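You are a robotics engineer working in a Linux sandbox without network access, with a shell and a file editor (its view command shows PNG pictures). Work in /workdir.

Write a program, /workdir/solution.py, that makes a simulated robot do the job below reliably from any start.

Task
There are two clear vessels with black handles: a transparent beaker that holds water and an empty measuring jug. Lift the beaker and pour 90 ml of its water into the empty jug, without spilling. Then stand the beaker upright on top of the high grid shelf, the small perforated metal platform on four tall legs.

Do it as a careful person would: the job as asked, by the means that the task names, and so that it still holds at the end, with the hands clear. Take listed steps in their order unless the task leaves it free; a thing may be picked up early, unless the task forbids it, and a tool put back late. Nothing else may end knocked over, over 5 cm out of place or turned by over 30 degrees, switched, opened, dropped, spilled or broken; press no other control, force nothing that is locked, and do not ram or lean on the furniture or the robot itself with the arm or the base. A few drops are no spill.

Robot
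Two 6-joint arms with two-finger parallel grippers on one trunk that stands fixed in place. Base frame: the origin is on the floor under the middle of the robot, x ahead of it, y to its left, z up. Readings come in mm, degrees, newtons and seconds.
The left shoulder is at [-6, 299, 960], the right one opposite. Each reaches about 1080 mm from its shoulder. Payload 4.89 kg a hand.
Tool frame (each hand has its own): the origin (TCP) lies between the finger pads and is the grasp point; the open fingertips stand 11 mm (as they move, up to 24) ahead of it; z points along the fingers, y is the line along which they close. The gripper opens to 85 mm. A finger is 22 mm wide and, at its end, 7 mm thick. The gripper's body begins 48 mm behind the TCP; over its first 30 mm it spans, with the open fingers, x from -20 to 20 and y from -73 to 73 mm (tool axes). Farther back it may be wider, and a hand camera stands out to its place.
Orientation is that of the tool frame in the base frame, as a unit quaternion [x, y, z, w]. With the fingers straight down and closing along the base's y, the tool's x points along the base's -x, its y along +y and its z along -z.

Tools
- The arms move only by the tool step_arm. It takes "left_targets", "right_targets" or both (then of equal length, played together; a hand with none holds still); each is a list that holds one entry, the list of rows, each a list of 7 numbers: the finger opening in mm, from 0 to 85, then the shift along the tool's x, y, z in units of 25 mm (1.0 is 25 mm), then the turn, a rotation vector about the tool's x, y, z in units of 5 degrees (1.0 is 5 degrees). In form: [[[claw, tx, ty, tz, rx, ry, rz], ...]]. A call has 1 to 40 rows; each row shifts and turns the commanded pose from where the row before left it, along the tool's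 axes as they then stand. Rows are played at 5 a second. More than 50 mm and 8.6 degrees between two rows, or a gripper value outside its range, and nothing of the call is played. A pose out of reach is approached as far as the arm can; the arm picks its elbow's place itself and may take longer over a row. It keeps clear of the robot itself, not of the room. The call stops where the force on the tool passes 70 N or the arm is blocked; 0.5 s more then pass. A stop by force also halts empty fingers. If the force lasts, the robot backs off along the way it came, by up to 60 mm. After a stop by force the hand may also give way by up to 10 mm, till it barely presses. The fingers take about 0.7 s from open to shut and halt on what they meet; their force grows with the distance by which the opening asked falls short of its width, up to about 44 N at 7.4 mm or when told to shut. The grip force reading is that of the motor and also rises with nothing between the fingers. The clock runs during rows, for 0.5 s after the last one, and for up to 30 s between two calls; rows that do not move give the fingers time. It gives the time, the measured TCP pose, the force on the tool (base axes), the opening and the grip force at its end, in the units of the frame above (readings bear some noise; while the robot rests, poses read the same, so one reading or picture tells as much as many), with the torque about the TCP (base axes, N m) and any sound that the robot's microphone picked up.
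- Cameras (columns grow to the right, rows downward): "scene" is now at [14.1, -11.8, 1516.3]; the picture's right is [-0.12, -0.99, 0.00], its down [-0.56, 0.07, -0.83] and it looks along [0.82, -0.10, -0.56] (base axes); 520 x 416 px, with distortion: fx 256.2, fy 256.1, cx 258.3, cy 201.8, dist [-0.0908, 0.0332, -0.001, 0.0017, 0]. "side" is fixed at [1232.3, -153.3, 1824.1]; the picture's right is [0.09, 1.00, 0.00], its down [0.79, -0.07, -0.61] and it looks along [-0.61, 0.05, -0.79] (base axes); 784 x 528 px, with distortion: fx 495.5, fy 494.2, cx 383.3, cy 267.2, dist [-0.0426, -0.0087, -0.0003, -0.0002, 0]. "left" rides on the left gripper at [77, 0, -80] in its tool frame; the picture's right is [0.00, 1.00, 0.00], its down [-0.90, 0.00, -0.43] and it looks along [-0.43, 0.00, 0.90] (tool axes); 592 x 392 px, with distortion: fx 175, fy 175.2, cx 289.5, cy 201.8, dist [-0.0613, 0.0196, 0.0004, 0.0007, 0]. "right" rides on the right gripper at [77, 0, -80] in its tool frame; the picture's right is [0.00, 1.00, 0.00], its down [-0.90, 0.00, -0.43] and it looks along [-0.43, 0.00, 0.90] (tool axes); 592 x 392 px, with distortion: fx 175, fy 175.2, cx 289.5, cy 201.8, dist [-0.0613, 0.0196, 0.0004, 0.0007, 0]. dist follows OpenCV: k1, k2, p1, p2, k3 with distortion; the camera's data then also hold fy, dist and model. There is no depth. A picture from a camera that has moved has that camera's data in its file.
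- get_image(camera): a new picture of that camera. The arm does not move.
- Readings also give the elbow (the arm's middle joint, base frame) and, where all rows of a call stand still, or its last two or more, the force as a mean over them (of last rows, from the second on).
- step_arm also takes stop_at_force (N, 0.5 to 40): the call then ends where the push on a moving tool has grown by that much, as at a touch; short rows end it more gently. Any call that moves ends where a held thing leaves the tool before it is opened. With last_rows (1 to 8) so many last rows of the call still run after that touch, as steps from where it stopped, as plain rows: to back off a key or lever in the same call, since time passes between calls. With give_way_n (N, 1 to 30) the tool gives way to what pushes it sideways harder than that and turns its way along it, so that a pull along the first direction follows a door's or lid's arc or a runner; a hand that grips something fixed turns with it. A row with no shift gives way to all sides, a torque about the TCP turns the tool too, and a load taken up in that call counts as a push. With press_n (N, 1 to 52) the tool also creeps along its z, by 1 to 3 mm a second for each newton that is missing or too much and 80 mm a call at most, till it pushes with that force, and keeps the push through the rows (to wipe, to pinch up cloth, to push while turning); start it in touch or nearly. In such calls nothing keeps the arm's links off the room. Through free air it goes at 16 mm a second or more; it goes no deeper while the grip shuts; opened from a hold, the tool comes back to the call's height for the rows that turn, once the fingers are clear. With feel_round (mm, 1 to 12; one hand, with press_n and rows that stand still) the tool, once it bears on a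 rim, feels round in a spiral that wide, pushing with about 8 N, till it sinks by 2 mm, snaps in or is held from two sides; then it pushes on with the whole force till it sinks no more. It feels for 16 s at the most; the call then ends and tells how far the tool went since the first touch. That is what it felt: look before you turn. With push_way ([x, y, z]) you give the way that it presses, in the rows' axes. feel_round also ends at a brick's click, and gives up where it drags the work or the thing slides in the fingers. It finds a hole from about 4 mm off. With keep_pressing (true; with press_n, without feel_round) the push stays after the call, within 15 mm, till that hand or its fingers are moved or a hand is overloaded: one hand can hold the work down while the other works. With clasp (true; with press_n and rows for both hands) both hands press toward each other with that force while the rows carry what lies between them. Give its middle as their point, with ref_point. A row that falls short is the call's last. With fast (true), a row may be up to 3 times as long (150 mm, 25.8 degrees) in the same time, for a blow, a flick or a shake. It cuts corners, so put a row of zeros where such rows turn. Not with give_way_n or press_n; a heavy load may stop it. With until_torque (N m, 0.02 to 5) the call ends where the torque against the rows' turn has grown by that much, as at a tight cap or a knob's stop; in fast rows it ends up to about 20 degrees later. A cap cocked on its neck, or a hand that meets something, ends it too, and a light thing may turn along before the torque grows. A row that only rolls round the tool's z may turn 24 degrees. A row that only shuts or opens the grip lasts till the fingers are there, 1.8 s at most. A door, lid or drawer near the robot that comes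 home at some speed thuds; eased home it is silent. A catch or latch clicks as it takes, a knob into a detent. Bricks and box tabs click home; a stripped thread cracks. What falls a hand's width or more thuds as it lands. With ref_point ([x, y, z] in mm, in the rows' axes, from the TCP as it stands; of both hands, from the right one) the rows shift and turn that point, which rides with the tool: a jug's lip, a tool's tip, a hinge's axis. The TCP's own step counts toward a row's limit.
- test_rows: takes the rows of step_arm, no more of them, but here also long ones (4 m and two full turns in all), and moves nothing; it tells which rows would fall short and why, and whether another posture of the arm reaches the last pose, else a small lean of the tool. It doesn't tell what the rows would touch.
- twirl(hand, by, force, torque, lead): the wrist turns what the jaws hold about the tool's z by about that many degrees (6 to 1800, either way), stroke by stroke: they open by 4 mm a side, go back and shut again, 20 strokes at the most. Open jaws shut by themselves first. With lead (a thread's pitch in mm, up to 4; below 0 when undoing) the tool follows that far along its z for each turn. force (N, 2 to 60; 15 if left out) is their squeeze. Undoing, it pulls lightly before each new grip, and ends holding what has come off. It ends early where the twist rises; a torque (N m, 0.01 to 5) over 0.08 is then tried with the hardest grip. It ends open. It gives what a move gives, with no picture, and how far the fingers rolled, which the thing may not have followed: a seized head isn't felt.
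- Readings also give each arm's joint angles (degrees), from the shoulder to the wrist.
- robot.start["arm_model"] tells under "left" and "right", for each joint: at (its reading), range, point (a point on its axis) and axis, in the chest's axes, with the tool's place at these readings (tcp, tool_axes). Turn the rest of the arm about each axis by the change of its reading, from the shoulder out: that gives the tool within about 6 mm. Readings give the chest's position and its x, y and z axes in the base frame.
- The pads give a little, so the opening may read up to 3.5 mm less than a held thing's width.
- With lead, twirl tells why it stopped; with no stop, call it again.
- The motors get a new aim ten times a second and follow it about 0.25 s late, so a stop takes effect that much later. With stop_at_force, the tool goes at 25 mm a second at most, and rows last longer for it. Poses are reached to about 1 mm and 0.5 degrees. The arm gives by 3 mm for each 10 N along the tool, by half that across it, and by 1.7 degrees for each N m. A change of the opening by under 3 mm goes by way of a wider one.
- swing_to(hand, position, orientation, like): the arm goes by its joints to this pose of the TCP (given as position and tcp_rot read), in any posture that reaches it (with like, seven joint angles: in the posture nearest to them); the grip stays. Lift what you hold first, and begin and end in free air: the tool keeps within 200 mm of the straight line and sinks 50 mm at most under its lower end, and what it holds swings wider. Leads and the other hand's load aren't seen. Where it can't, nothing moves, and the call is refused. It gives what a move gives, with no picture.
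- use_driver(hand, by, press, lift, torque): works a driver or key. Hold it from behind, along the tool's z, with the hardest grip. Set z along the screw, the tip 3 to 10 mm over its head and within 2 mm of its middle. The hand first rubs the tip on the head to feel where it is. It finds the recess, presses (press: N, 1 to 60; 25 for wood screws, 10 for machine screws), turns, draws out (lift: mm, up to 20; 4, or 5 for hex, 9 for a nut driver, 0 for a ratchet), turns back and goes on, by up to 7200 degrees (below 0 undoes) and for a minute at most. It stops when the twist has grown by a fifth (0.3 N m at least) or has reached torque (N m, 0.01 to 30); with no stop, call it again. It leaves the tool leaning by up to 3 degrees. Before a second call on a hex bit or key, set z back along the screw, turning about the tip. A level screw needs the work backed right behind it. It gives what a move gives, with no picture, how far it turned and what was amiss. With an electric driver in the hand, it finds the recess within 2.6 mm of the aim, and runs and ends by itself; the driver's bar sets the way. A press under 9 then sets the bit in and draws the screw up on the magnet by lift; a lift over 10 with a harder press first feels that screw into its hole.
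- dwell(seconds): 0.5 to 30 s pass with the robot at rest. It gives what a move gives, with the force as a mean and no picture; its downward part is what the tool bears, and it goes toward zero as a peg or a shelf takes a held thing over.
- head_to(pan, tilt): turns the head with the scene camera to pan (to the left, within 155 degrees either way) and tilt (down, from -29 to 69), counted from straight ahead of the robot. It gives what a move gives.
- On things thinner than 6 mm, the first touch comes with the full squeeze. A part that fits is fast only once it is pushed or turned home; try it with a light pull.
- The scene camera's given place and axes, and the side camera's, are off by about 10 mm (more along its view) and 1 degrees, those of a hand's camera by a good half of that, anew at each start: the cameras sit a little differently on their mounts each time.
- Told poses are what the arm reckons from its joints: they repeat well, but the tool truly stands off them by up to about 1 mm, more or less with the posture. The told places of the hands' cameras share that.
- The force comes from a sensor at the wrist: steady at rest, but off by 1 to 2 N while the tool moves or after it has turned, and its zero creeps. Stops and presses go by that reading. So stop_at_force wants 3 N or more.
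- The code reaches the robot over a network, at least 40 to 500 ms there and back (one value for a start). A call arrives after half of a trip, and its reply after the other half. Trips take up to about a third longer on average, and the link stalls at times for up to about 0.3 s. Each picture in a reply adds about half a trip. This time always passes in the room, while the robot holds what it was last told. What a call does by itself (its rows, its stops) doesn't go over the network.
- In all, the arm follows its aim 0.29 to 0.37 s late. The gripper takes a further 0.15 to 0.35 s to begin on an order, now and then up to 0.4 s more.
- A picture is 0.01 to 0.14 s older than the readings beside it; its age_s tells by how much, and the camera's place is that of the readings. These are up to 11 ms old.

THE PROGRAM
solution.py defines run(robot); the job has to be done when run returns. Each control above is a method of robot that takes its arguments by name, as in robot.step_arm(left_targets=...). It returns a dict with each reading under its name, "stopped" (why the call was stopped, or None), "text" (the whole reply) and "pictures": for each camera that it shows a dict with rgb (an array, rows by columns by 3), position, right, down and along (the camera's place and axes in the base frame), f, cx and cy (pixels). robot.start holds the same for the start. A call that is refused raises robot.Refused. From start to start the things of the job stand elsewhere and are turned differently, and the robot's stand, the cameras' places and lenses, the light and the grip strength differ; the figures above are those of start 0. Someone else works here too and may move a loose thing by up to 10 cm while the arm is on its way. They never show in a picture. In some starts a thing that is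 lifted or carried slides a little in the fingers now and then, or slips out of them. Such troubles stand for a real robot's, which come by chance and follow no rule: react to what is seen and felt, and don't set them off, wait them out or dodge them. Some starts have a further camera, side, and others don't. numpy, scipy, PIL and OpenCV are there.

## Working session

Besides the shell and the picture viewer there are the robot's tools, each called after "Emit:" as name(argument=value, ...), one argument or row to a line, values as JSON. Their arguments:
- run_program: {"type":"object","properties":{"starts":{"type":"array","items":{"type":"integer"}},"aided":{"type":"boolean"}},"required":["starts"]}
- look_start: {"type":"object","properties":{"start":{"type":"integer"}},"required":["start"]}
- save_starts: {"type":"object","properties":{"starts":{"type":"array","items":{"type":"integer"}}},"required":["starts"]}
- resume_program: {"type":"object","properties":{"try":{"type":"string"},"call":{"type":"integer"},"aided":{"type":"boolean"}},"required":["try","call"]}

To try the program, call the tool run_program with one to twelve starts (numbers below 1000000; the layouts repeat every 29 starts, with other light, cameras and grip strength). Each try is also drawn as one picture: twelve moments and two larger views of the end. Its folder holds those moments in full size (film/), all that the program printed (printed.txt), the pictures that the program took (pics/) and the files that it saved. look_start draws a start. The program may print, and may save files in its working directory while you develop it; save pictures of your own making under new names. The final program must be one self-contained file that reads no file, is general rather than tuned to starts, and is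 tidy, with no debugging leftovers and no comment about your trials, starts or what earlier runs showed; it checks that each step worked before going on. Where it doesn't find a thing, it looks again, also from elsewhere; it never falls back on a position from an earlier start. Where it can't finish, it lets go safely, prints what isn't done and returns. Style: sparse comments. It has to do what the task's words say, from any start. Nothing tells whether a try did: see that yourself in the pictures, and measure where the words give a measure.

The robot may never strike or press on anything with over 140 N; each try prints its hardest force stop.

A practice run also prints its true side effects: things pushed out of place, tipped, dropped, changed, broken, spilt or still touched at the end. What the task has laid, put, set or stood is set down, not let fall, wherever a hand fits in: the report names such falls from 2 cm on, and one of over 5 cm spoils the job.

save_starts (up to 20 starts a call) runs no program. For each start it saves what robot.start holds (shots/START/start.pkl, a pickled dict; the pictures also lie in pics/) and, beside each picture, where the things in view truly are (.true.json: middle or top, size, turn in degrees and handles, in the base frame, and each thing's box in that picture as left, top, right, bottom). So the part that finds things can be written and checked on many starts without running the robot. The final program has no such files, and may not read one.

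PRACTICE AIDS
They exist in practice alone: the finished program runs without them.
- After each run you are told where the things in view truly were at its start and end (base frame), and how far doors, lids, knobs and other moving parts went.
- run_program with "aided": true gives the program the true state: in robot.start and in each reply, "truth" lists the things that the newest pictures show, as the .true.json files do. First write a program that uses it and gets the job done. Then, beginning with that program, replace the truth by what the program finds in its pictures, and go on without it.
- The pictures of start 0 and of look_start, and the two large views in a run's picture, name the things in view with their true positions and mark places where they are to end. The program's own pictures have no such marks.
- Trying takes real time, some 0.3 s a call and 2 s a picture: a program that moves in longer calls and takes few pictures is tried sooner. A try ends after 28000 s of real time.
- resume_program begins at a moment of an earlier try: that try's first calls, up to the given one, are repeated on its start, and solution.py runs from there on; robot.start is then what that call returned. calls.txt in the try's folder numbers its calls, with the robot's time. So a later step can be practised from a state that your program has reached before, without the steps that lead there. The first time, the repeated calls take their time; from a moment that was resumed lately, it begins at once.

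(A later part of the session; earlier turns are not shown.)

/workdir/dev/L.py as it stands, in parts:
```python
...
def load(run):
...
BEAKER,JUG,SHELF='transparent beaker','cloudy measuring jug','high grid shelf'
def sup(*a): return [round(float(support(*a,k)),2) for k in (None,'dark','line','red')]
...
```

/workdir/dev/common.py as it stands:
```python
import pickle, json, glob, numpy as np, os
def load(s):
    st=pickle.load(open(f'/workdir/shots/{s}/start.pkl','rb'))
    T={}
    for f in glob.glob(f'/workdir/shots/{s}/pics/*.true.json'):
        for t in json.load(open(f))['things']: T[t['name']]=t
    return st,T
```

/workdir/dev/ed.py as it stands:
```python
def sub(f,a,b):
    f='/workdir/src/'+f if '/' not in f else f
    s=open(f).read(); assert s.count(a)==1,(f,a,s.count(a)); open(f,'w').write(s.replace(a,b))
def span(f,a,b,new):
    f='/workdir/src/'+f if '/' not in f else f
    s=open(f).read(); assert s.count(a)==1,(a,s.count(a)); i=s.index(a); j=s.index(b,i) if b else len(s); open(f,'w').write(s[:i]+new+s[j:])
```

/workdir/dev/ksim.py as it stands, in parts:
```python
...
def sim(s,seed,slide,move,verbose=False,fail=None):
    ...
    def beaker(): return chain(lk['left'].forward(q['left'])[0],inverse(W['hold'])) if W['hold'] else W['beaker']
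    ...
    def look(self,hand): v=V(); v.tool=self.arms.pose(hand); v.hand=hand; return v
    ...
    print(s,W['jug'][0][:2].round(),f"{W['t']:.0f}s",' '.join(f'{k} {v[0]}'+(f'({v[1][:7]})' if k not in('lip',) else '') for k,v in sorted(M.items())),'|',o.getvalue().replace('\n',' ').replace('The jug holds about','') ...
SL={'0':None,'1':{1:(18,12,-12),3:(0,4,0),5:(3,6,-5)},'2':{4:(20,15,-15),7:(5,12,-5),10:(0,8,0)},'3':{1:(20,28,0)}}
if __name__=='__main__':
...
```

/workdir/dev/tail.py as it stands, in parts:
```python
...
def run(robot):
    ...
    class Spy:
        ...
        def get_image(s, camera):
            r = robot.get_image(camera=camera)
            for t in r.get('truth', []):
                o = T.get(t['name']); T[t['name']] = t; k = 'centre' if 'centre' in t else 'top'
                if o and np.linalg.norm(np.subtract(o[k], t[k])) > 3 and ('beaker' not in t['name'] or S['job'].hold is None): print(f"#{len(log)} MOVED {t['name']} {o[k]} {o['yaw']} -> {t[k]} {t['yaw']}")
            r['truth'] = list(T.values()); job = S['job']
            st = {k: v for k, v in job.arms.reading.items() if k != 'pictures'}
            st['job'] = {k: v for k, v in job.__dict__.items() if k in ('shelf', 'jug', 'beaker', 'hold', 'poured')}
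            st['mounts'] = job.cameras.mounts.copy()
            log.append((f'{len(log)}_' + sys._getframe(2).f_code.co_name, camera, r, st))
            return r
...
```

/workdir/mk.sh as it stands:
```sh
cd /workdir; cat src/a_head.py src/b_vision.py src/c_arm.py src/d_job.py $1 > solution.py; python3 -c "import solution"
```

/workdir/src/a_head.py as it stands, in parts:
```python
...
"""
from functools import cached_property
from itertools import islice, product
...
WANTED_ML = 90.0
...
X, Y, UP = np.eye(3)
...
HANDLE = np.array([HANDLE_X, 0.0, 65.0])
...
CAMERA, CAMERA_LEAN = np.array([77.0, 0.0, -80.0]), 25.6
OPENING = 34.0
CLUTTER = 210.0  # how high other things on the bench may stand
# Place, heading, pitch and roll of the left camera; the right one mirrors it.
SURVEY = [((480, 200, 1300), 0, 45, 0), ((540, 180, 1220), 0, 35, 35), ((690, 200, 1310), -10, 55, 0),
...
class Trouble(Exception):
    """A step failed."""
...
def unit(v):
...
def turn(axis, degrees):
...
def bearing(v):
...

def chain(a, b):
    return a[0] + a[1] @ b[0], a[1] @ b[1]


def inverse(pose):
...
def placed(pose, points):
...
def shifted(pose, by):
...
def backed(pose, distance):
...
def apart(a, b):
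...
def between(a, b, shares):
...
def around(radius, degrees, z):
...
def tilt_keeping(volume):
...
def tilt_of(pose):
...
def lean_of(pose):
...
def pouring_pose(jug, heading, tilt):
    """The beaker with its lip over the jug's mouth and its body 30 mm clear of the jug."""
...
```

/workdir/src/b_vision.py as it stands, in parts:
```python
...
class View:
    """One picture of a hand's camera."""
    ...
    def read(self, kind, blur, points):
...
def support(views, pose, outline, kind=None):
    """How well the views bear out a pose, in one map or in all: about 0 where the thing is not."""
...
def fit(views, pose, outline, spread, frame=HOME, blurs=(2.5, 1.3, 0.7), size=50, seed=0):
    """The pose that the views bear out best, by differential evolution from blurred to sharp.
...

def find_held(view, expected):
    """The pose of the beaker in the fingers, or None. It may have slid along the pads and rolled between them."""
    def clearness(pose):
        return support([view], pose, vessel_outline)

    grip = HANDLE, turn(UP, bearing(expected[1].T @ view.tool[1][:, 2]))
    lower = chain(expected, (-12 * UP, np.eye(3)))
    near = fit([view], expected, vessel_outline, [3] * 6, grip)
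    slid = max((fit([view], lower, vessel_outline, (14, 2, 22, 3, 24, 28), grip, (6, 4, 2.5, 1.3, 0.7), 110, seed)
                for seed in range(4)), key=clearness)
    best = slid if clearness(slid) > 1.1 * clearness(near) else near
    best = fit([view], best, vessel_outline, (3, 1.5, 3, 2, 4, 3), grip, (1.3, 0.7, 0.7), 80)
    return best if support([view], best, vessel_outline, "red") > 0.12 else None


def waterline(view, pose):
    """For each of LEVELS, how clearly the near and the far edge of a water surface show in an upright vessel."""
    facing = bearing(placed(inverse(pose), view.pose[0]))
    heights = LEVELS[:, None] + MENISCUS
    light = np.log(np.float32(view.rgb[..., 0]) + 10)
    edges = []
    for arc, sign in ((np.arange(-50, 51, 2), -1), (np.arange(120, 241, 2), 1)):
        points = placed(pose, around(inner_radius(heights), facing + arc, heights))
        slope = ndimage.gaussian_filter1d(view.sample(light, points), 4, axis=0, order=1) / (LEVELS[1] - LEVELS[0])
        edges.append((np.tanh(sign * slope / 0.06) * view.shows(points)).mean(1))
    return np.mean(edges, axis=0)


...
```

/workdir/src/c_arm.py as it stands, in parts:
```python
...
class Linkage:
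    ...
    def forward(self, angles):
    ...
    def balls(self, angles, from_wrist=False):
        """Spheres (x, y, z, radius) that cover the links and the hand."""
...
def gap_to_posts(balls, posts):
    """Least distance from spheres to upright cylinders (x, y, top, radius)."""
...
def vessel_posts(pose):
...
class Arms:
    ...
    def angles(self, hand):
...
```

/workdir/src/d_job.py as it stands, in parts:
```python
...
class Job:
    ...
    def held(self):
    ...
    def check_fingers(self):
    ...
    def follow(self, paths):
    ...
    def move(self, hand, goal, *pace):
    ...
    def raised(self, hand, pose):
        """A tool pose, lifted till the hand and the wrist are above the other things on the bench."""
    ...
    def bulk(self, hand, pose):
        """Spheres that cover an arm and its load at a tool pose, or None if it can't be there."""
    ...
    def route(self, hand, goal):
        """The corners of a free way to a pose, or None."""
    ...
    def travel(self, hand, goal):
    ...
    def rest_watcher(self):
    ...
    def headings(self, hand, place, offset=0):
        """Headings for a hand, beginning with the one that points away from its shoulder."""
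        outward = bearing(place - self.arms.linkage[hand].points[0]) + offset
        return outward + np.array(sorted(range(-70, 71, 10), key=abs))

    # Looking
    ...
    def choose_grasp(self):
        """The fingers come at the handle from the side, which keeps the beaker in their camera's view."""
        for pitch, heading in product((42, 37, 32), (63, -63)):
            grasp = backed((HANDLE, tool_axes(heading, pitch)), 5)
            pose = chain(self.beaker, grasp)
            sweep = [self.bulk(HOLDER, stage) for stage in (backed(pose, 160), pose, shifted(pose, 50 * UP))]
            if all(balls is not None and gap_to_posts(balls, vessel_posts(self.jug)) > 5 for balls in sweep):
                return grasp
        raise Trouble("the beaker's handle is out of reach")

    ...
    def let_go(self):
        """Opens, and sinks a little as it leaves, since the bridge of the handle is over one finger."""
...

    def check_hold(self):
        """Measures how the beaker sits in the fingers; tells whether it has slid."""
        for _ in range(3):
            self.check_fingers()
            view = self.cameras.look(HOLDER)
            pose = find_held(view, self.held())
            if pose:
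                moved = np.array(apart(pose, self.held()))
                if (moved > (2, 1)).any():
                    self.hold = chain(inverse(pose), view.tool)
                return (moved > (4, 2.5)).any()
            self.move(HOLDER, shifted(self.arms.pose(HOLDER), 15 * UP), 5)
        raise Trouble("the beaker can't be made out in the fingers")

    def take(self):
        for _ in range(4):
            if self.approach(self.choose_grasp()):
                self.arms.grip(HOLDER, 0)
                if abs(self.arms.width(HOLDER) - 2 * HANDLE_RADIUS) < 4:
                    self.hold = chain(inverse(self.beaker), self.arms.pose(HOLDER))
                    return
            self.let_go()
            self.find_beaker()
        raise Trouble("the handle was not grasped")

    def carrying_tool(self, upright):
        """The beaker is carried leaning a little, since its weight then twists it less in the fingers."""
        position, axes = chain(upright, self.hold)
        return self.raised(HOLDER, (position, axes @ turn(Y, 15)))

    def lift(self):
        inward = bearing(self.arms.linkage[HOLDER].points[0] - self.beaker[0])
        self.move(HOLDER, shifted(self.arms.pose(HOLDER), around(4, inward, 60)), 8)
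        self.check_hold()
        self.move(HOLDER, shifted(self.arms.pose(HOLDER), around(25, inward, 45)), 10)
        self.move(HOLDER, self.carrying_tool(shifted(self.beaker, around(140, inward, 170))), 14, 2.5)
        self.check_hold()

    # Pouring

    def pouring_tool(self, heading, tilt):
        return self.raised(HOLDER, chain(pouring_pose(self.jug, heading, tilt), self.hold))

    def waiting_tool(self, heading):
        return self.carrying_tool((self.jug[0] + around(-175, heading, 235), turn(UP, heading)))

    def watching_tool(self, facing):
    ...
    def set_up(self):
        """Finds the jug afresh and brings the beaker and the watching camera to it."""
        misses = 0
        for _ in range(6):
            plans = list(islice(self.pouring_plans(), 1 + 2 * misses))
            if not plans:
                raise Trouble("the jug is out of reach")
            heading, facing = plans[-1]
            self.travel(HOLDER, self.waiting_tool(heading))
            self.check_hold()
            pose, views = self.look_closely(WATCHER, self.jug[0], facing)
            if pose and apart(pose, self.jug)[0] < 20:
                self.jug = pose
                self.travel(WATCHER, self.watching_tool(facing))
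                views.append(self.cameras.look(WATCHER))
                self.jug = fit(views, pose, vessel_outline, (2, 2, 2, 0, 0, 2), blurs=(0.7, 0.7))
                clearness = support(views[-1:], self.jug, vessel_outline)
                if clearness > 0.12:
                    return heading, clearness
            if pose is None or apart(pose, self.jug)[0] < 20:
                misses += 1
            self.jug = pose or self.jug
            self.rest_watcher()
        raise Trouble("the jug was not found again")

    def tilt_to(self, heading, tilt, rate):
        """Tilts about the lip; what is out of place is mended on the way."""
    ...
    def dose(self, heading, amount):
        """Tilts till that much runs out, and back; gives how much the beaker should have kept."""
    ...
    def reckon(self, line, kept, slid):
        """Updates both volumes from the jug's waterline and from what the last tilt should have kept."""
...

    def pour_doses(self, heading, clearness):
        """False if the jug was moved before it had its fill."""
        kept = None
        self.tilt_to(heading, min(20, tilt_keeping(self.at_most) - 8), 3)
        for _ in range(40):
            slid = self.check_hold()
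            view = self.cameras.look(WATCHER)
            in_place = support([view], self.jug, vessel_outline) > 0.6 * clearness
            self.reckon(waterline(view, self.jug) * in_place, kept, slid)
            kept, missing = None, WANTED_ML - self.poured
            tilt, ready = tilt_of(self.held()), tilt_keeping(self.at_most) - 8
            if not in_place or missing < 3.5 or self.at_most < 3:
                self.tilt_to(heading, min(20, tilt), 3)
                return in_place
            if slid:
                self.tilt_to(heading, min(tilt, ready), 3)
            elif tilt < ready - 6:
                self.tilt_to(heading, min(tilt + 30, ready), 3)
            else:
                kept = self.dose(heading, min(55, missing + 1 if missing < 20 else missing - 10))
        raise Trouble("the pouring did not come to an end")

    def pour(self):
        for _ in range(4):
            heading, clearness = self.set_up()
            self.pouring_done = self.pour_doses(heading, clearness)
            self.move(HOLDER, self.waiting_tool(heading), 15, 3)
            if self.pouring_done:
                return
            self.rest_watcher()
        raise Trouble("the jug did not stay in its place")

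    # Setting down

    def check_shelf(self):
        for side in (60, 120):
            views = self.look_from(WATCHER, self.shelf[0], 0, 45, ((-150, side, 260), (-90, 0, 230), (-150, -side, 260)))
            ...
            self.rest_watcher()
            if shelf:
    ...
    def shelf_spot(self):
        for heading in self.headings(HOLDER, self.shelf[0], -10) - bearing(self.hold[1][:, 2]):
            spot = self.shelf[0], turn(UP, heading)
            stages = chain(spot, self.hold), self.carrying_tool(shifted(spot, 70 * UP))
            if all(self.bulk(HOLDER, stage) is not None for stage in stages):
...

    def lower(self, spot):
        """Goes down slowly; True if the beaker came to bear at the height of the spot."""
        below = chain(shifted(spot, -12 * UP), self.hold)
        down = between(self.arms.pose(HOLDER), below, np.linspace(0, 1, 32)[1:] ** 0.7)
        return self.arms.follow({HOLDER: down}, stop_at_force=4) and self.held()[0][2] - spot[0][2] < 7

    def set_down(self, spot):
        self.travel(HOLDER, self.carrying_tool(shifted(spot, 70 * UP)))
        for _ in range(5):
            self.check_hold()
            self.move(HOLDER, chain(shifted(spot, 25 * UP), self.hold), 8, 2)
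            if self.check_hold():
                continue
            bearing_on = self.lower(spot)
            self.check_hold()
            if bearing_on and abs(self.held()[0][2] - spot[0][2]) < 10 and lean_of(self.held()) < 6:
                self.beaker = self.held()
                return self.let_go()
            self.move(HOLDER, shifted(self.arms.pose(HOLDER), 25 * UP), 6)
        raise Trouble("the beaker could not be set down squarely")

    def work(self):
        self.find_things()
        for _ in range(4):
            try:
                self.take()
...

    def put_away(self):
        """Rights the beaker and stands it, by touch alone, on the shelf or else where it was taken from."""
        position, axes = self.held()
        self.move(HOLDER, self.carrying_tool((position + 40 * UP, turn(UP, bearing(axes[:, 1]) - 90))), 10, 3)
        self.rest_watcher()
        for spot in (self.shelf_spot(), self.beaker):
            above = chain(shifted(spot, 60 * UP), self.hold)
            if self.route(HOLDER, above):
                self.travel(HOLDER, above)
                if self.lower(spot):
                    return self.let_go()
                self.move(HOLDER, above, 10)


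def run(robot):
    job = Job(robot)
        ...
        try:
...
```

```bash
cd /workdir/dev && python3 - <<'E'
from ed import *
span('b_vision.py','def find_held(','def waterline(','''def find_held(view, expected):
    """The pose of the beaker in the fingers, or None. It may have slid down, sagged and rolled between the pads."""
    def clearness(pose):
        return support([view], pose, vessel_outline)

    def near(pose, spread, blurs, size, seed=0):
        return fit([view], pose, vessel_outline, spread, grip, blurs, size, seed)

    grip = HANDLE, turn(UP, bearing(expected[1].T @ view.tool[1][:, 2]))
    sagged = [chain(expected, grip, (-12 * UP, turn(Y, sag)), inverse(grip)) for sag in (0, 3, 6, 10, 16, 22, 30, 38)]
    slid = max((near(pose, (14, 2, 22, 3, 15, 28), (6, 4, 2.5, 1.3, 0.7), 110, seed)
                for seed, pose in enumerate(sagged)), key=clearness)
    best = near(expected, [1] * 6, (0.7, 0.7), 30)
    for pose in (slid, expected):
        pose = max(pose, near(pose, (3, 1.5, 3, 2, 5, 3), (1.3, 0.7, 0.7), 80), key=clearness)
        if clearness(pose) > 1.07 * clearness(best):
            best = pose
    return best if support([view], best, vessel_outline, "red") > 0.11 else None


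''')
sub('a_head.py','''def chain(a, b):
    return a[0] + a[1] @ b[0], a[1] @ b[1]
''','''def chain(*poses):
    return reduce(lambda a, b: (a[0] + a[1] @ b[0], a[1] @ b[1]), poses)
''')
sub('a_head.py','import cached_property','import cached_property, reduce')
sub('b_vision.py','for pose in (slid, expected):','for pose in (expected, slid):')
E
cat > t8.py <<'E'
from L import *
D=pickle.load(open('cache/seq.pkl','rb')); last=None; out=[]; t0=time.time(); E=[]
for run,d in D:
    v=View.__new__(View); v.__dict__.update(d); v.maps={}
    if run!=last: hold=v.job['hold']; last=run
    e=chain(v.tool,inverse(hold)); p=find_held(v,e)
    if p is None: print(run,v.tag,'NONE'); continue
    m=np.array(apart(p,e)); t=v.truth[BEAKER]; er=placed(p,[-12,0,55])-t['centre']; dl=lean_of(p)-t['tilt']; E.append((np.linalg.norm(er),abs(dl),support([v],p,vessel_outline,'red')))
    if (m>(2,1)).any(): hold=chain(inverse(p),v.tool)
    if (m>(2,1)).any() or abs(dl)>1 or E[-1][0]>2.5: print(run,v.tag,m.round(1),er,round(dl,1),sup([v],p,vessel_outline))
    if run[:3]=='008': out.append((run,d,p))
pickle.dump(out,open('cache/held2.pkl','wb')); print((time.time()-t0)/len(D),np.percentile(E,[0,5,50,95,100],axis=0))
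E
python3 t8.py & python3 t2.py 1; wait
```

```text
007_start0 23_check_hold [1.4 0.7] [-1.78 -0.84  2.56] 0.1 [0.3, 0.25, 0.0, 0.3]
007_start0 24_check_hold [1.2 0.6] [-1.84  0.13  2.65] 0.4 [0.29, 0.24, 0.0, 0.29]
007_start0 25_check_hold [1.2 0.7] [-0.99 -1.07  2.09] 0.1 [0.31, 0.32, 0.0, 0.29]
007_start0 33_check_hold [1.3 0.6] [-1.73 -1.13  2.19] -0.5 [0.28, 0.27, 0.0, 0.27]
007_start0 35_check_hold [1.1 0.8] [-2.16 -1.23  0.78] -0.5 [0.26, 0.3, 0.0, 0.24]
007_start0 37_check_hold [1.1 0.7] [-2.28 -1.26  0.89] -0.3 [0.26, 0.29, 0.0, 0.24]
007_start0 39_check_hold [1.  0.7] [-1.84 -1.28  1.17] -0.2 [0.27, 0.31, 0.0, 0.24]
007_start0 43_check_hold [1.7 0.9] [-1.99 -1.88  0.49] -0.0 [0.28, 0.28, 0.0, 0.26]
007_start0 47_check_hold [1.1 0.6] [-1.87 -1.48  1.14] 0.2 [0.29, 0.31, 0.0, 0.28]
007_start0 49_check_hold [1.  0.4] [-1.95 -1.16  1.59] -0.1 [0.28, 0.31, 0.0, 0.26]
007_start0 54_check_hold [1.6 0.6] [-1.66 -0.13  2.04] 0.0 [0.31, 0.3, 0.0, 0.3]
007_start0 55_check_hold [1.5 0.9] [-1.21  0.52  2.2 ] 0.7 [0.32, 0.21, 0.0, 0.33]
007_start0 56_check_hold [1.2 0.8] [-1.68  0.32  2.6 ] 0.4 [0.32, 0.21, 0.0, 0.32]
007_start0 57_check_hold [1.4 1. ] [-1.85 -0.43  2.73] 0.5 [0.32, 0.23, 0.0, 0.32]
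007_start13 25_check_hold [1.9 2.1] [ 0.98 -0.67  0.8 ] 0.0 [0.32, 0.32, 0.0, 0.31]
007_start13 61_check_hold [11.6  9.2] [ 0.2  -0.5   0.54] -0.2 [0.34, 0.28, 0.0, 0.34]
007_start3 27_check_hold [28.7 11.1] [ 0.05 -0.94  0.79] 0.3 [0.26, 0.26, 0.0, 0.25]
007_start3 28_check_hold [3.7 3.5] [-0.11  0.14  0.05] -0.0 [0.27, 0.26, 0.0, 0.26]
007_start3 29_check_hold [3.1 2.8] [-0.67 -0.45 -0.32] 0.6 [0.26, 0.32, 0.0, 0.24]
007_start3 35_check_hold [2.8 2.1] [-0.6 -0.5  0.8] 0.2 [0.29, 0.37, 0.0, 0.26]
007_start3 41_check_hold [3.3 2.5] [-1.3  -0.6   0.43] 0.1 [0.23, 0.37, 0.0, 0.19]
007_start3 45_check_hold [6.5 3.9] [-1.05 -1.04  0.08] 0.6 [0.22, 0.34, 0.0, 0.18]
007_start3 55_check_hold [4.1 1.6] [-0.94 -1.29 -1.08] 0.7 [0.24, 0.34, 0.0, 0.21]
007_start3 61_check_hold [7.1 4.3] [-0.01 -0.33  0.06] 0.3 [0.26, 0.36, 0.0, 0.23]
008_start3 23_check_hold [4.  2.9] [-0.32 -0.17  0.2 ] 0.6 [0.28, 0.3, 0.0, 0.26]
008_start3 24_check_hold [42.8 36.5] [ 0.6  -1.09  0.16] -0.4 [0.21, 0.33, 0.0, 0.18]
008_start7 25_check_hold [3.  3.1] [ 0.14 -0.31 -0.64] 0.2 [0.3, 0.38, 0.0, 0.27]
008_start7 44_check_hold [3.5 3.2] [ 0.38 -0.59 -0.54] -0.2 [0.31, 0.37, 0.0, 0.29]
008_start7 45_check_hold [2.4 2. ] [-0.51 -0.4  -0.33] 0.3 [0.33, 0.32, 0.0, 0.32]
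008_start28 23_check_hold [3.9 2.7] [ 0.12 -2.59 -1.09] -0.0 [0.26, 0.24, 0.0, 0.25]
008_start28 24_check_hold [0.9 0.5] [-0.4  -1.78 -1.82] 0.2 [0.28, 0.29, 0.0, 0.26]
008_start28 25_check_hold [2.1 2.4] [ 0.05 -2.8  -1.21] -0.4 [0.3, 0.4, 0.0, 0.26]
008_start28 31_check_hold [0.3 0.2] [ 0.42 -2.68 -1.73] -0.1 [0.29, 0.35, 0.0, 0.26]
008_start28 33_check_hold [0.3 0.2] [ 0.55 -1.21 -2.58] 0.2 [0.22, 0.32, 0.0, 0.19]
008_start28 35_check_hold [0.6 0.6] [ 1.11 -0.54 -3.04] 0.2 [0.22, 0.29, 0.0, 0.19]
008_start28 37_check_hold [0.1 0.4] [ 1.15 -0.22 -2.94] 0.0 [0.23, 0.35, 0.0, 0.2]
008_start28 42_check_hold [5.8 4.3] [ 0.09 -2.88 -1.29] 0.2 [0.32, 0.43, 0.0, 0.28]
008_start28 43_check_hold [1.9 2.4] [-0.39 -2.16 -0.53] 0.3 [0.3, 0.3, 0.0, 0.29]
008_start28 44_check_hold [1.3 0.6] [-0.86 -2.47 -0.73] 0.5 [0.25, 0.26, 0.0, 0.24]
008_start28 45_check_hold [0.8 0.5] [-0.7  -2.45 -0.96] 0.4 [0.25, 0.25, 0.0, 0.24]
008_start46 23_check_hold [1.2 0.7] [-0.64 -2.22 -1.82] 0.3 [0.27, 0.3, 0.0, 0.24]
008_start46 45_check_hold [0.3 0.7] [ 0.16 -1.69 -1.92] 0.2 [0.32, 0.34, 0.0, 0.3]
008_start53 25_check_hold [4.6 4.3] [-0.23 -0.93 -0.1 ] 0.0 [0.3, 0.42, 0.0, 0.26]
008_start53 44_check_hold [5.2 3.7] [-0.16 -0.15 -0.29] -0.3 [0.32, 0.4, 0.0, 0.28]
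008_start53 45_check_hold [3.  2.6] [ 0.48 -0.29 -0.36] -0.6 [0.34, 0.33, 0.0, 0.33]
1.671583278137341 [[0.18 0.   0.17]
 [0.7  0.02 0.18]
 [1.47 0.25 0.26]
 [3.16 0.69 0.32]
 [3.32 0.98 0.36]]
006_start3 held 1.0 [14.9  2.6] 0.187 [0.17, 0.08, 0.0, 0.19] [0.22, 0.13, 0.0, 0.23]
138 1 [0.17 0.17 0.18 0.18 0.18 0.18 0.19 0.19] [[0.18 0.12]
 [0.39 0.34]
 [0.91 0.79]] 1.662781178087428
```

```bash
cd /workdir/dev && python3 - <<'E'
from ed import *
F='d_job.py'
span(F,'    def check_hold(self):','    def take(self):','''    def check_hold(self):
        """Measures how the beaker sits in the fingers; tells whether it has slid."""
        for swing in (8, -16, 8):
            self.check_fingers()
            view = self.cameras.look(HOLDER)
            pose = find_held(view, self.held())
            if pose:
                moved = np.array(apart(pose, self.held()))
                if (moved > (2, 1)).any():
                    self.hold = chain(inverse(pose), view.tool)
                return (moved > (4, 2.5)).any()
            self.move(HOLDER, (view.tool[0] + 15 * UP, turn(UP, swing) @ view.tool[1]), 5, 2)
        raise Trouble("the beaker can't be made out in the fingers")

''')
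span(F,'    def carrying_tool(self','    # Pouring','''    def tool_for(self, beaker):
        return self.raised(HOLDER, chain(beaker, self.hold))

    def right_beaker(self):
        position, axes = self.held()
        tool = self.tool_for((position, turn(UP, bearing(axes[:, 1]) - 90)))
        self.move(HOLDER, self.raised(HOLDER, (self.arms.pose(HOLDER)[0] + 15 * UP, tool[1])), 10, 3)

    def keep_upright(self):
        """Tells whether the beaker had sagged badly."""
        self.check_hold()
        sagged = lean_of(self.held()) > 7
        if sagged:
            self.right_beaker()
        return sagged

    def lift(self):
        inward = bearing(self.arms.linkage[HOLDER].points[0] - self.beaker[0])
        for back, up in ((4, 60), (25, 45)):
            self.move(HOLDER, shifted(self.arms.pose(HOLDER), around(back, inward, up)), 8)
            self.check_hold()
        self.move(HOLDER, self.tool_for(shifted(self.beaker, around(140, inward, 170))), 14, 2.5)
        self.keep_upright()

''')
sub(F,'''        position, axes = self.held()
        tool = self.tool_for((position, turn(UP, bearing(axes[:, 1]) - 90)))
        self.move(HOLDER, self.raised(HOLDER, (self.arms.pose(HOLDER)[0] + 15 * UP, tool[1])), 10, 3)
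''','''        position, axes = self.arms.pose(HOLDER)
        back = turn(unit(np.cross(self.held()[1][:, 2], UP)), lean_of(self.held()))
        self.move(HOLDER, self.raised(HOLDER, (position + 15 * UP, back @ axes)), 10, 3)
''')
sub(F,'return self.raised(HOLDER, chain(pouring_pose(self.jug, heading, tilt), self.hold))','return self.tool_for(pouring_pose(self.jug, heading, tilt))')
s=open('/workdir/src/'+F).read().replace('self.carrying_tool(','self.tool_for('); open('/workdir/src/'+F,'w').write(s)
sub(F,'''            self.travel(HOLDER, self.waiting_tool(heading))
            self.check_hold()
''','''            self.travel(HOLDER, self.waiting_tool(heading))
            if self.keep_upright():
                continue
''')
sub(F,'''        for _ in range(6):
            plans''','''        for _ in range(8):
            plans''')
span(F,'    def lower(self','    def work(self','''    def lower(self, spot):
        """Goes down slowly toward a spot; tells whether the beaker came to bear."""
        below = chain(shifted(spot, -12 * UP), self.hold)
        down = between(self.arms.pose(HOLDER), below, np.linspace(0, 1, 32)[1:] ** 0.7)
        return self.arms.follow({HOLDER: down}, stop_at_force=4) is not None

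    def set_down(self):
        for _ in range(6):
            spot = self.shelf_spot()
            self.travel(HOLDER, self.tool_for(shifted(spot, 70 * UP)))
            if self.keep_upright():
                continue
            for _ in range(3):
                self.move(HOLDER, chain(shifted(spot, 25 * UP), self.hold), 8, 2)
                if not self.check_hold():
                    break
            bearing_on = self.lower(spot)
            self.check_hold()
            if bearing_on and abs(self.held()[0][2] - spot[0][2]) < 9 and lean_of(self.held()) < 6:
                self.beaker = self.held()
                return self.let_go()
            self.move(HOLDER, shifted(self.arms.pose(HOLDER), 25 * UP), 6)
        raise Trouble("the beaker could not be set down squarely")

''')
sub(F,'''                self.check_hold()
                self.set_down(self.shelf_spot())
''','''                self.keep_upright()
                self.set_down()
''')
span(F,'    def put_away(self','def run(robot)','''    def put_away(self):
        """Stands the beaker, by touch alone, on the shelf or else where it was taken from."""
        self.right_beaker()
        self.rest_watcher()
        for spot in (self.shelf_spot(), self.beaker):
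            above = self.tool_for(shifted(spot, 80 * UP))
            if self.route(HOLDER, above):
                self.travel(HOLDER, above)
                if self.lower(spot):
                    return self.let_go()
                self.move(HOLDER, above, 10)


''')
sub('/workdir/dev/tail.py',"if o and np.linalg","if o and t['name'] != 'measuring cup' and np.linalg")
sub('/workdir/dev/ksim.py',"'3':{1:(20,28,0)}}","'3':{1:(20,28,0)},'4':{2:(5,34,14),4:(0,4,0),11:(0,4,0)},'5':{4:(5,36,14)},'6':{5:(5,36,14)},'7':{6:(5,20,14)},'8':{11:(5,36,14)},'9':{10:(20,25,-18)}}")
E
grep -n "measuring cup" ../runs/008_start3/printed.txt | head -3; (python3 ksim.py 'range(0,29,3)' 0 0; python3 ksim.py 'range(0,29,3)' 4 1) > k1.txt & (python3 ksim.py 'range(1,29,3)' 5 0; python3 ksim.py 'range(1,29,3)' 6 0) > k2.txt; wait; cat k1.txt k2.txt
```

```text
2:#2 MOVED measuring cup [691.0, 33.0, 877.0] 103.0 -> [828.0, 13.0, 882.0] 63.0
3:#2 MOVED measuring cup [828.0, 13.0, 882.0] 63.0 -> [821.0, 8.0, 875.0] 63.0
4:#3 MOVED measuring cup [821.0, 8.0, 875.0] 63.0 -> [691.0, 33.0, 877.0] 103.0
0 [718. 203.] 190s arms 54(tilt_to) conv 68(tilt_to) elbow 11(lift) fold 52(set_dow) jug 27(tilt_to) lip -49 rate -13(survey) shelf 47(let_go) |  90 ml. 
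3 [750. 274.] 192s arms 55(tilt_to) conv 63(pour) elbow 29(lift) fold 52(set_up) jug 24(tilt_to) lip -42 rate -13(survey) shelf 47(let_go) |  90 ml. 
6 [771. 221.] 189s arms 55(tilt_to) conv 79(pour) elbow 29(lift) fold 54(set_dow) jug 24(tilt_to) lip -44 rate -13(survey) shelf 47(let_go) |  90 ml. 
9 [745. 232.] 190s arms 58(tilt_to) conv 76(tilt_to) elbow 29(lift) fold 52(set_up) jug 24(tilt_to) lip -52 rate -13(survey) shelf 47(let_go) |  90 ml. 
12 [750. 241.] 190s arms 56(tilt_to) conv 72(pour) elbow 29(lift) fold 52(set_up) jug 24(tilt_to) lip -42 rate -13(survey) shelf 47(let_go) |  90 ml. 
15 [691. 158.] 188s arms 59(tilt_to) conv 85(pour) elbow 12(lift) fold 51(set_up) jug 24(tilt_to) lip -42 rate -13(survey) shelf 47(let_go) |  90 ml. 
18 [698. 164.] 188s arms 58(tilt_to) conv 82(pour) elbow 12(lift) fold 51(set_up) jug 24(tilt_to) lip -42 rate -13(survey) shelf 47(let_go) |  90 ml. 
21 [719. 222.] 190s arms 61(tilt_to) conv 85(tilt_to) elbow 29(lift) fold 51(set_up) jug 18(tilt_to) lip -60 rate -13(survey) shelf 47(let_go) |  90 ml. 
24 [789. 269.] 190s arms 58(tilt_to) conv 84(pour) elbow 30(survey) fold 54(set_dow) jug 19(tilt_to) lip -59 rate -13(survey) shelf 47(let_go) |  90 ml. 
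27 [724. 278.] 192s arms 56(tilt_to) conv 61(set_up) elbow 29(lift) fold 51(set_dow) jug 24(tilt_to) lip -42 rate -13(survey) shelf 47(let_go) |  90 ml. 
0 [770. 208.] 218s arms 33(tilt_to) conv 60(set_up) elbow 11(lift) fold 35(lift) jug 24(tilt_to) lip -42 rate -14(look_fr) shelf 23(let_go) |  90 ml. 
3 [754. 328.] 221s arms 31(tilt_to) conv 75(set_up) elbow 29(lift) fold 32(lift) jug 24(tilt_to) lip -42 rate -14(look_fr) shelf 23(let_go) |  90 ml. 
6 [729. 285.] 218s arms 33(tilt_to) conv 72(set_up) elbow 29(lift) fold 32(lift) jug 24(tilt_to) lip -42 rate -14(look_fr) shelf 23(let_go) |  90 ml. 
9 [723. 323.] 220s arms 25(tilt_to) conv 67(set_up) elbow 29(lift) fold 32(lift) jug 24(tilt_to) lip -42 rate -14(look_fr) shelf 23(let_go) |  90 ml. 
12 [809. 220.] 218s arms 31(tilt_to) conv 65(set_up) elbow 29(lift) fold 32(lift) jug 25(tilt_to) lip -45 rate -14(look_fr) shelf 23(let_go) |  90 ml. 
15 [725.  81.] 214s arms 37(tilt_to) conv 72(set_up) elbow 12(lift) fold 35(lift) jug -8(let_go) lip -42 rate -14(look_fr) shelf 23(let_go) |  90 ml. 
18 [684.  96.] 214s arms 39(tilt_to) conv 68(set_up) elbow 12(lift) fold 35(lift) jug -11(let_go) lip -42 rate -14(look_fr) shelf 23(let_go) |  90 ml. 
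21 [649. 167.] 217s arms 37(tilt_to) conv 73(set_up) elbow 29(lift) fold 32(set_up) jug -11(let_go) lip -59 rate -14(look_fr) shelf 23(let_go) |  90 ml. 
24 [734. 307.] 219s arms 32(tilt_to) conv 89(set_up) elbow 30(survey) fold 28(lift) jug 24(tilt_to) lip -42 rate -14(look_fr) shelf 23(let_go) |  90 ml. 
27 [699. 328.] 222s arms 25(tilt_to) conv 76(set_up) elbow 29(lift) fold 32(lift) jug 24(tilt_to) lip -42 rate -14(look_fr) shelf 23(let_go) |  90 ml. 
1 [655. 300.] 202s arms 21(tilt_to) conv 61(right_b) elbow 30(survey) fold 17(right_b) jug 24(tilt_to) lip -42 rate -14(look_fr) shelf 31(let_go) |  90 ml. 
4 [716. 280.] 201s arms 26(tilt_to) conv 73(right_b) elbow 30(survey) fold 25(right_b) jug 24(tilt_to) lip -42 rate -14(look_fr) shelf 31(let_go) |  90 ml. 
7 [703. 327.] 204s arms 26(tilt_to) conv 33(right_b) elbow 30(survey) fold 23(right_b) jug 25(tilt_to) lip -46 rate -14(look_fr) shelf 31(let_go) |  90 ml. 
10 [624. 241.] 202s arms 26(tilt_to) conv 69(right_b) elbow 29(lift) fold 16(right_b) jug 27(tilt_to) lip -49 rate -14(look_fr) shelf 31(let_go) |  90 ml. 
13 [788. 219.] 199s arms 32(tilt_to) conv 79(right_b) elbow 29(lift) fold 33(right_b) jug 24(tilt_to) lip -42 rate -14(look_fr) shelf 31(let_go) |  90 ml. 
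16 [666. 272.] 201s arms 29(tilt_to) conv 80(right_b) elbow 30(survey) fold 20(right_b) jug 24(tilt_to) lip -42 rate -14(look_fr) shelf 31(let_go) |  90 ml. 
19 [763. 231.] 200s arms 36(tilt_to) conv 70(right_b) elbow 29(lift) fold 31(right_b) jug 29(tilt_to) lip -56 rate -14(look_fr) shelf 31(let_go) |  90 ml. 
22 [773. 235.] 200s arms 38(tilt_to) conv 67(right_b) elbow 29(lift) fold 32(right_b) jug 26(tilt_to) lip -62 rate -14(look_fr) shelf 31(let_go) |  90 ml. 
25 [758. 223.] 199s arms 33(tilt_to) conv 77(right_b) elbow 29(lift) fold 31(right_b) jug 24(tilt_to) lip -42 rate -14(look_fr) shelf 31(let_go) |  90 ml. 
28 [592. 236.] 86s arms 127(survey) conv 146(right_b) elbow 7(right_b) fold 42(set_up) jug 62(approac) rate -13(survey) shelf 112(survey) short -15(right_b) | Stopped: an arm fell short of its aim Stopped: an arm fell short of its aim  0 ml. Not done: pouring 90 ml into the jug. Not done: standing the beaker on the shelf. 
1 [655. 300.] 144s arms 58(tilt_to) conv 77(pour) elbow 30(survey) fold 13(right_b) jug 27(tilt_to) lip -49 rate -13(survey) shelf 83(set_up) short -39(pour) | Stopped: an arm fell short of its aim Stopped: an arm fell short of its aim  90 ml. Not done: standing the beaker on the shelf. 
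4 [716. 280.] 195s arms 56(tilt_to) conv 31(set_dow) elbow 30(survey) fold 12(pour) jug 24(tilt_to) lip -42 rate -14(look_fr) shelf 31(let_go) short -8(pour) |  90 ml. 
7 [703. 327.] 145s arms 55(tilt_to) conv 49(pour) elbow 30(survey) fold 12(pour) jug 24(tilt_to) lip -42 rate -13(survey) shelf 100(right_b) short -16(pour) | Stopped: an arm fell short of its aim Stopped: an arm fell short of its aim  90 ml. Not done: standing the beaker on the shelf. 
10 [624. 241.] 144s arms 59(tilt_to) conv 77(pour) elbow 29(lift) fold 12(right_b) jug 24(tilt_to) lip -42 rate -13(survey) shelf 94(right_b) short -39(pour) | Stopped: an arm fell short of its aim Stopped: an arm fell short of its aim  90 ml. Not done: standing the beaker on the shelf. 
13 [788. 219.] 194s arms 59(tilt_to) conv 60(pour) elbow 29(lift) fold 18(set_dow) jug 19(tilt_to) lip -59 rate -14(look_fr) shelf 31(let_go) |  90 ml. 
16 [666. 272.] 143s arms 62(tilt_to) conv 61(pour) elbow 30(survey) fold 12(pour) jug 17(tilt_to) lip -62 rate -13(survey) shelf 63(set_up) short -27(pour) | Stopped: an arm fell short of its aim Stopped: an arm fell short of its aim  90 ml. Not done: standing the beaker on the shelf. 
19 [763. 231.] 194s arms 59(tilt_to) conv 52(pour) elbow 29(lift) fold 16(set_dow) jug 19(tilt_to) lip -59 rate -14(look_fr) shelf 31(let_go) |  90 ml. 
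22 [773. 235.] 194s arms 55(tilt_to) conv 51(pour) elbow 29(lift) fold 16(pour) jug 24(tilt_to) lip -42 rate -14(look_fr) shelf 31(let_go) |  90 ml. 
25 [758. 223.] 193s arms 56(tilt_to) conv 55(pour) elbow 29(lift) fold 16(set_dow) jug 24(tilt_to) lip -42 rate -14(look_fr) shelf 31(let_go) |  90 ml. 
28 [592. 236.] 140s arms 55(tilt_to) conv 121(tilt_to) elbow 10(set_up) fold 39(tilt_to) jug 24(tilt_to) lip -42 rate -13(survey) shelf 100(set_up) short -21(tilt_to) | Stopped: an arm fell short of its aim Stopped: an arm fell short of its aim  90 ml. Not done: standing the beaker on the shelf. 
```

```bash
cd /workdir/dev && python3 - <<'E'
from ed import *
F='d_job.py'
span(F,'    def right_beaker(self','    def keep_upright(','''    def right_beaker(self):
        """Holds the beaker upright where it is, turned as far as the arm needs for that."""
        position, axes = self.arms.pose(HOLDER)
        axes = turn(unit(np.cross(self.held()[1][:, 2], UP)), lean_of(self.held())) @ axes
        for swing in SWINGS:
            goal = self.raised(HOLDER, (position + 15 * UP, turn(UP, swing) @ axes))
            if self.route(HOLDER, goal):
                return self.travel(HOLDER, goal)
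        raise Trouble("there is no room to right the beaker")

''')
sub(F,'''        outward = bearing(place - self.arms.linkage[hand].points[0]) + offset
        return outward + np.array(sorted(range(-70, 71, 10), key=abs))
''','''        return bearing(place - self.arms.linkage[hand].points[0]) + offset + SWINGS

    def clears_jug(self, *stages):
        sweep = (self.bulk(HOLDER, stage) for stage in stages)
        return all(balls is not None and gap_to_posts(balls, vessel_posts(self.jug)) > 8 for balls in sweep)
''')
sub('a_head.py','OPENING = 34.0\n','OPENING = 34.0\nSWINGS = np.array(sorted(range(-70, 71, 10), key=abs))\n')
sub(F,'''            sweep = [self.bulk(HOLDER, stage) for stage in (backed(pose, 160), pose, shifted(pose, 50 * UP))]
            if all(balls is not None and gap_to_posts(balls, vessel_posts(self.jug)) > 5 for balls in sweep):
''','''            if self.clears_jug(backed(pose, 160), pose, shifted(pose, 50 * UP)):
''')
sub(F,'''            stages = chain(spot, self.hold), self.tool_for(shifted(spot, 70 * UP))
            if all(self.bulk(HOLDER, stage) is not None for stage in stages):
''','''            low = chain(shifted(spot, -15 * UP), self.hold)
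            if self.clears_jug(self.tool_for(shifted(spot, 70 * UP)), low, backed(low, 70)):
''')
span(F,'    def pour_doses(self','    # Setting down','''    def pour_doses(self, heading, clearness):
        """False if the jug was moved, or the beaker sagged badly, before the jug had its fill."""
        kept, planned = None, self.hold
        self.tilt_to(heading, min(20, tilt_keeping(self.at_most) - 8), 3)
        for _ in range(40):
            slid = self.check_hold()
            view = self.cameras.look(WATCHER)
            in_place = support([view], self.jug, vessel_outline) > 0.6 * clearness
            self.reckon(waterline(view, self.jug) * in_place, kept, slid)
            kept, missing = None, WANTED_ML - self.poured
            tilt, ready = tilt_of(self.held()), tilt_keeping(self.at_most) - 8
            if in_place and (missing < 3.5 or self.at_most < 3):
                return True
            if not in_place or apart(planned, self.hold)[1] > 12:
                return False
            if slid:
                self.tilt_to(heading, min(tilt, ready), 3)
            elif tilt < ready - 6:
                self.tilt_to(heading, min(tilt + 30, ready), 3)
            else:
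                kept = self.dose(heading, min(55, missing + 1 if missing < 20 else missing - 10))
        raise Trouble("the pouring did not come to an end")

    def pour(self):
        for _ in range(4):
            self.pouring_done = self.pour_doses(*self.set_up())
            self.right_beaker()
            if self.pouring_done:
                return
            self.rest_watcher()
        raise Trouble("the pouring was disturbed again and again")

''')
E
cat > kall.sh <<'E'
# all slide kinds; prints only lines that look bad, plus minima
cd /workdir/dev
(for k in 0 1 2 3 4; do python3 ksim.py "range($1+$k%3,$1+29,3)" $k $2 | sed "s/^/S$k /"; done) > k1.txt &
(for k in 5 6 7 8 9; do python3 ksim.py "range($1+$k%3,$1+29,3)" $k $2| sed "s/^/S$k /"; done) > k2.txt; wait
cat k1.txt k2.txt | python3 -c "
import sys,re
M={}
for l in sys.stdin:
    d={k:int(v) for k,v in re.findall(r'(arms|conv|jug|shelf|lip|fold|elbow) (-?\d+)',l)}
    for k in d: M.setdefault(l[:2],{})[k]=min(d[k],M.get(l[:2],{}).get(k,999))
    if 'Stop' in l or 'Not' in l or min(d.get(k,99) for k in('arms','conv','jug','shelf'))<10: print(l.strip())
for k in M: print(k,M[k])"
E
sh kall.sh 1 0
```

```text
S4 2 [636. 292.] 193s arms 49(tilt_to) conv 113(set_up) elbow 29(look_fr) fold 28(lift) jug 3(let_go) lip -42 rate -14(look_fr) shelf 23(let_go) |  90 ml.
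S4 11 [682. 146.] 188s arms 38(tilt_to) conv 76(set_up) elbow 12(lift) fold 35(lift) jug 7(let_go) lip -42 rate -14(look_fr) shelf 23(let_go) |  90 ml.
S6 28 [592. 236.] 113s arms 76(right_b) conv 101(right_b) elbow 10(set_up) fold 23(right_b) jug 28(set_up) rate -13(survey) shelf 98(rest_wa) | Stopped: there is no free way for the left arm  0 ml. Not done: pouring 90 ml into the jug. Not done: standing the beaker on the shelf.
S0 {'arms': 55, 'conv': 63, 'elbow': 10, 'fold': 42, 'jug': 17, 'lip': -62, 'shelf': 47}
S1 {'arms': 55, 'conv': 74, 'elbow': 11, 'fold': 42, 'jug': 18, 'lip': -76, 'shelf': 40}
S2 {'arms': 64, 'conv': 45, 'elbow': 12, 'fold': 38, 'jug': 18, 'lip': -118, 'shelf': 18}
S3 {'arms': 38, 'conv': 91, 'elbow': 29, 'fold': 41, 'jug': 24, 'lip': -62, 'shelf': 43}
S4 {'arms': 28, 'conv': 54, 'elbow': 11, 'fold': 28, 'jug': 3, 'lip': -62, 'shelf': 23}
S5 {'arms': 31, 'conv': 29, 'elbow': 12, 'fold': 26, 'jug': 24, 'lip': -54, 'shelf': 31}
S6 {'arms': 21, 'conv': 63, 'elbow': 10, 'fold': 23, 'jug': 17, 'lip': -62, 'shelf': 31}
S7 {'arms': 28, 'conv': 66, 'elbow': 11, 'fold': 42, 'jug': 17, 'lip': -60, 'shelf': 53}
S8 {'arms': 55, 'conv': 61, 'elbow': 12, 'fold': 51, 'jug': 18, 'lip': -60, 'shelf': 31}
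S9 {'arms': 55, 'conv': 63, 'elbow': 10, 'fold': 17, 'jug': 17, 'lip': -62, 'shelf': 33}
```

```bash
cd /workdir/dev && cat > t9.py <<'E'
import ksim, L
from L import *
lg=Job.let_go
def f(self):
    lg(self)
    for name in (0,):
        q=self.arms.angles('left'); B=self.arms.linkage['left'].balls(q); g=[gap_to_posts(B[i:i+1],vessel_posts(self.jug)) for i in range(len(B))]
        print(q,self.arms.pose('left')[0],bearing(self.arms.pose('left')[1][:,2]),np.argmin(g),len(B),B[np.argmin(g)],min(g)); print(self.arms.linkage['left'].forward(q)[1])
        q=self.arms.angles('right'); print(gap_to_posts(self.arms.linkage['right'].balls(q),vessel_posts(self.jug)))
Job.let_go=f
ksim.sim(2,2,ksim.SL['4'],0); ksim.sim(11,11,ksim.SL['4'],0); ksim.sim(2,2,None,0)
E
python3 t9.py
```

```text
2 [636. 292.] 193s arms 49(tilt_to) conv 113(set_up) elbow 29(look_fr) fold 28(lift) jug 3(let_go) lip -42 rate -14(look_fr) shelf 23(let_go) | [ 22.2   29.42  99.05 218.47  50.56   0.06] [ 601.8  -112.02 1186.53] -61.65703847043069 32 57 [ 544.27  241.72 1086.44   48.  ] 76.69974070182717 [[  60.    419.9   960.  ]  [   7.91  292.09  960.  ]  [ 250.58  334.56 1330.23]  [ 534.82  218.57 1086.45]  [ 486.86  101.03 1086.49]  [ 534.34   13.04 1186.53]] 620.7353295630819  90 ml. 
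11 [682. 146.] 188s arms 38(tilt_to) conv 76(set_up) elbow 12(lift) fold 35(lift) jug 7(let_go) lip -42 rate -14(look_fr) shelf 23(let_go) | [ 29.6   38.27  83.64 211.96  54.41   0.08] [ 613.66 -210.57 1186.53] -65.21903062839333 31 57 [ 574.91  119.49 1086.44   50.  ] 67.4550904845588 [[  60.1   420.    960.  ]  [  -8.02  299.97  960.  ]  [ 285.56  283.87 1293.67]  [ 574.91  119.49 1086.44]  [ 512.19    9.1  1086.44]  [ 554.05  -81.68 1186.53]] 560.5180333882957  90 ml. 
2 [636. 292.] 188s arms 58(right_b) conv 93(tilt_to) elbow 29(look_fr) fold 42(look_fr) jug 24(tilt_to) lip -44 rate -13(survey) shelf 47(let_go) | [ 26.46  18.77  79.04 140.05  64.65 -25.21] [ 622.2  -125.29 1214.49] -61.65682669532178 32 57 [ 538.12  202.09 1309.2    48.  ] 294.7879703745815 [[  60.    419.9   960.  ]  [  -1.43  296.31  960.  ]  [ 179.28  352.73 1362.41]  [ 526.99  179.71 1309.2 ]  [ 470.46   66.04 1309.23]  [ 572.07  -32.35 1309.57]] 620.7353295630819  90 ml. 
```

```bash
cd /workdir/dev && python3 - <<'E'
from ed import *
F='d_job.py'
sub(F,'def clears_jug(self, *stages):','def clears_jug(self, stages, margin):')
sub(F,'vessel_posts(self.jug)) > 8 for balls in sweep)','vessel_posts(self.jug)) > margin for balls in sweep)')
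sub(F,'self.clears_jug(backed(pose, 160), pose, shifted(pose, 50 * UP))','self.clears_jug((backed(pose, 160), pose, shifted(pose, 50 * UP)), 5)')
sub(F,'''        for heading in self.headings(HOLDER, self.shelf[0], -10) - bearing(self.hold[1][:, 2]):
            spot = self.shelf[0], turn(UP, heading)
''','''        for margin, heading in product((60, 15), self.headings(HOLDER, self.shelf[0], -10)):
            spot = self.shelf[0], turn(UP, heading - bearing(self.hold[1][:, 2]))
''')
sub(F,'self.clears_jug(self.tool_for(shifted(spot, 70 * UP)), low, backed(low, 70))','self.clears_jug((self.tool_for(shifted(spot, 70 * UP)), low, backed(low, 80)), margin)')
E
sh kall.sh 30 1; cd ..; sh mk.sh dev/tail.py
```

```text
S6 1 [599. 327.] 115s arms 134(look_fr) conv 60(right_b) elbow 15(right_b) fold 20(right_b) jug 57(take) rate -13(survey) shelf 112(survey) | Stopped: there is no free way for the left arm  0 ml. Not done: pouring 90 ml into the jug. Not done: standing the beaker on the shelf.
S6 10 [604. 294.] 146s arms 131(put_awa) conv 16(right_b) elbow 14(right_b) fold 13(right_b) jug 53(approac) rate -160(right_b) shelf 31(let_go) short -16(right_b) | Stopped: there is no free way for the left arm  0 ml. Not done: pouring 90 ml into the jug. Not done: standing the beaker on the shelf.
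S6 16 [589. 258.] 115s arms 134(look_fr) conv 91(set_up) elbow 10(right_b) fold 20(right_b) jug 53(approac) rate -13(survey) shelf 112(survey) | Stopped: there is no free way for the left arm  0 ml. Not done: pouring 90 ml into the jug. Not done: standing the beaker on the shelf.
S6 22 [739. 325.] 222s arms 36(tilt_to) conv -2(right_b) elbow 29(lift) fold 27(right_b) jug 29(tilt_to) lip -59 rate -14(look_fr) shelf 31(let_go) |  90 ml.
S0 {'arms': 40, 'conv': 28, 'elbow': 10, 'fold': 42, 'jug': 16, 'lip': -62, 'shelf': 47}
S1 {'arms': 52, 'conv': 59, 'elbow': 11, 'fold': 45, 'jug': 28, 'lip': -76, 'shelf': 27}
S2 {'arms': 71, 'conv': 41, 'elbow': 12, 'fold': 38, 'jug': 17, 'lip': -118, 'shelf': 18}
S3 {'arms': 21, 'conv': 46, 'elbow': 29, 'fold': 33, 'jug': 23, 'lip': -62, 'shelf': 43}
S4 {'arms': 24, 'conv': 54, 'elbow': 11, 'fold': 28, 'jug': 24, 'lip': -62, 'shelf': 23}
S5 {'arms': 27, 'conv': 29, 'elbow': 12, 'fold': 26, 'jug': 24, 'lip': -59, 'shelf': 24}
S6 {'arms': 22, 'conv': -2, 'elbow': 10, 'fold': 13, 'jug': 24, 'shelf': 31, 'lip': -59}
S7 {'arms': 24, 'conv': 50, 'elbow': 11, 'fold': 42, 'jug': 12, 'lip': -62, 'shelf': 27}
S8 {'arms': 52, 'conv': 41, 'elbow': 12, 'fold': 39, 'jug': 19, 'lip': -59, 'shelf': 24}
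S9 {'arms': 40, 'conv': 26, 'elbow': 10, 'fold': 17, 'jug': 16, 'lip': -62, 'shelf': 33}
```

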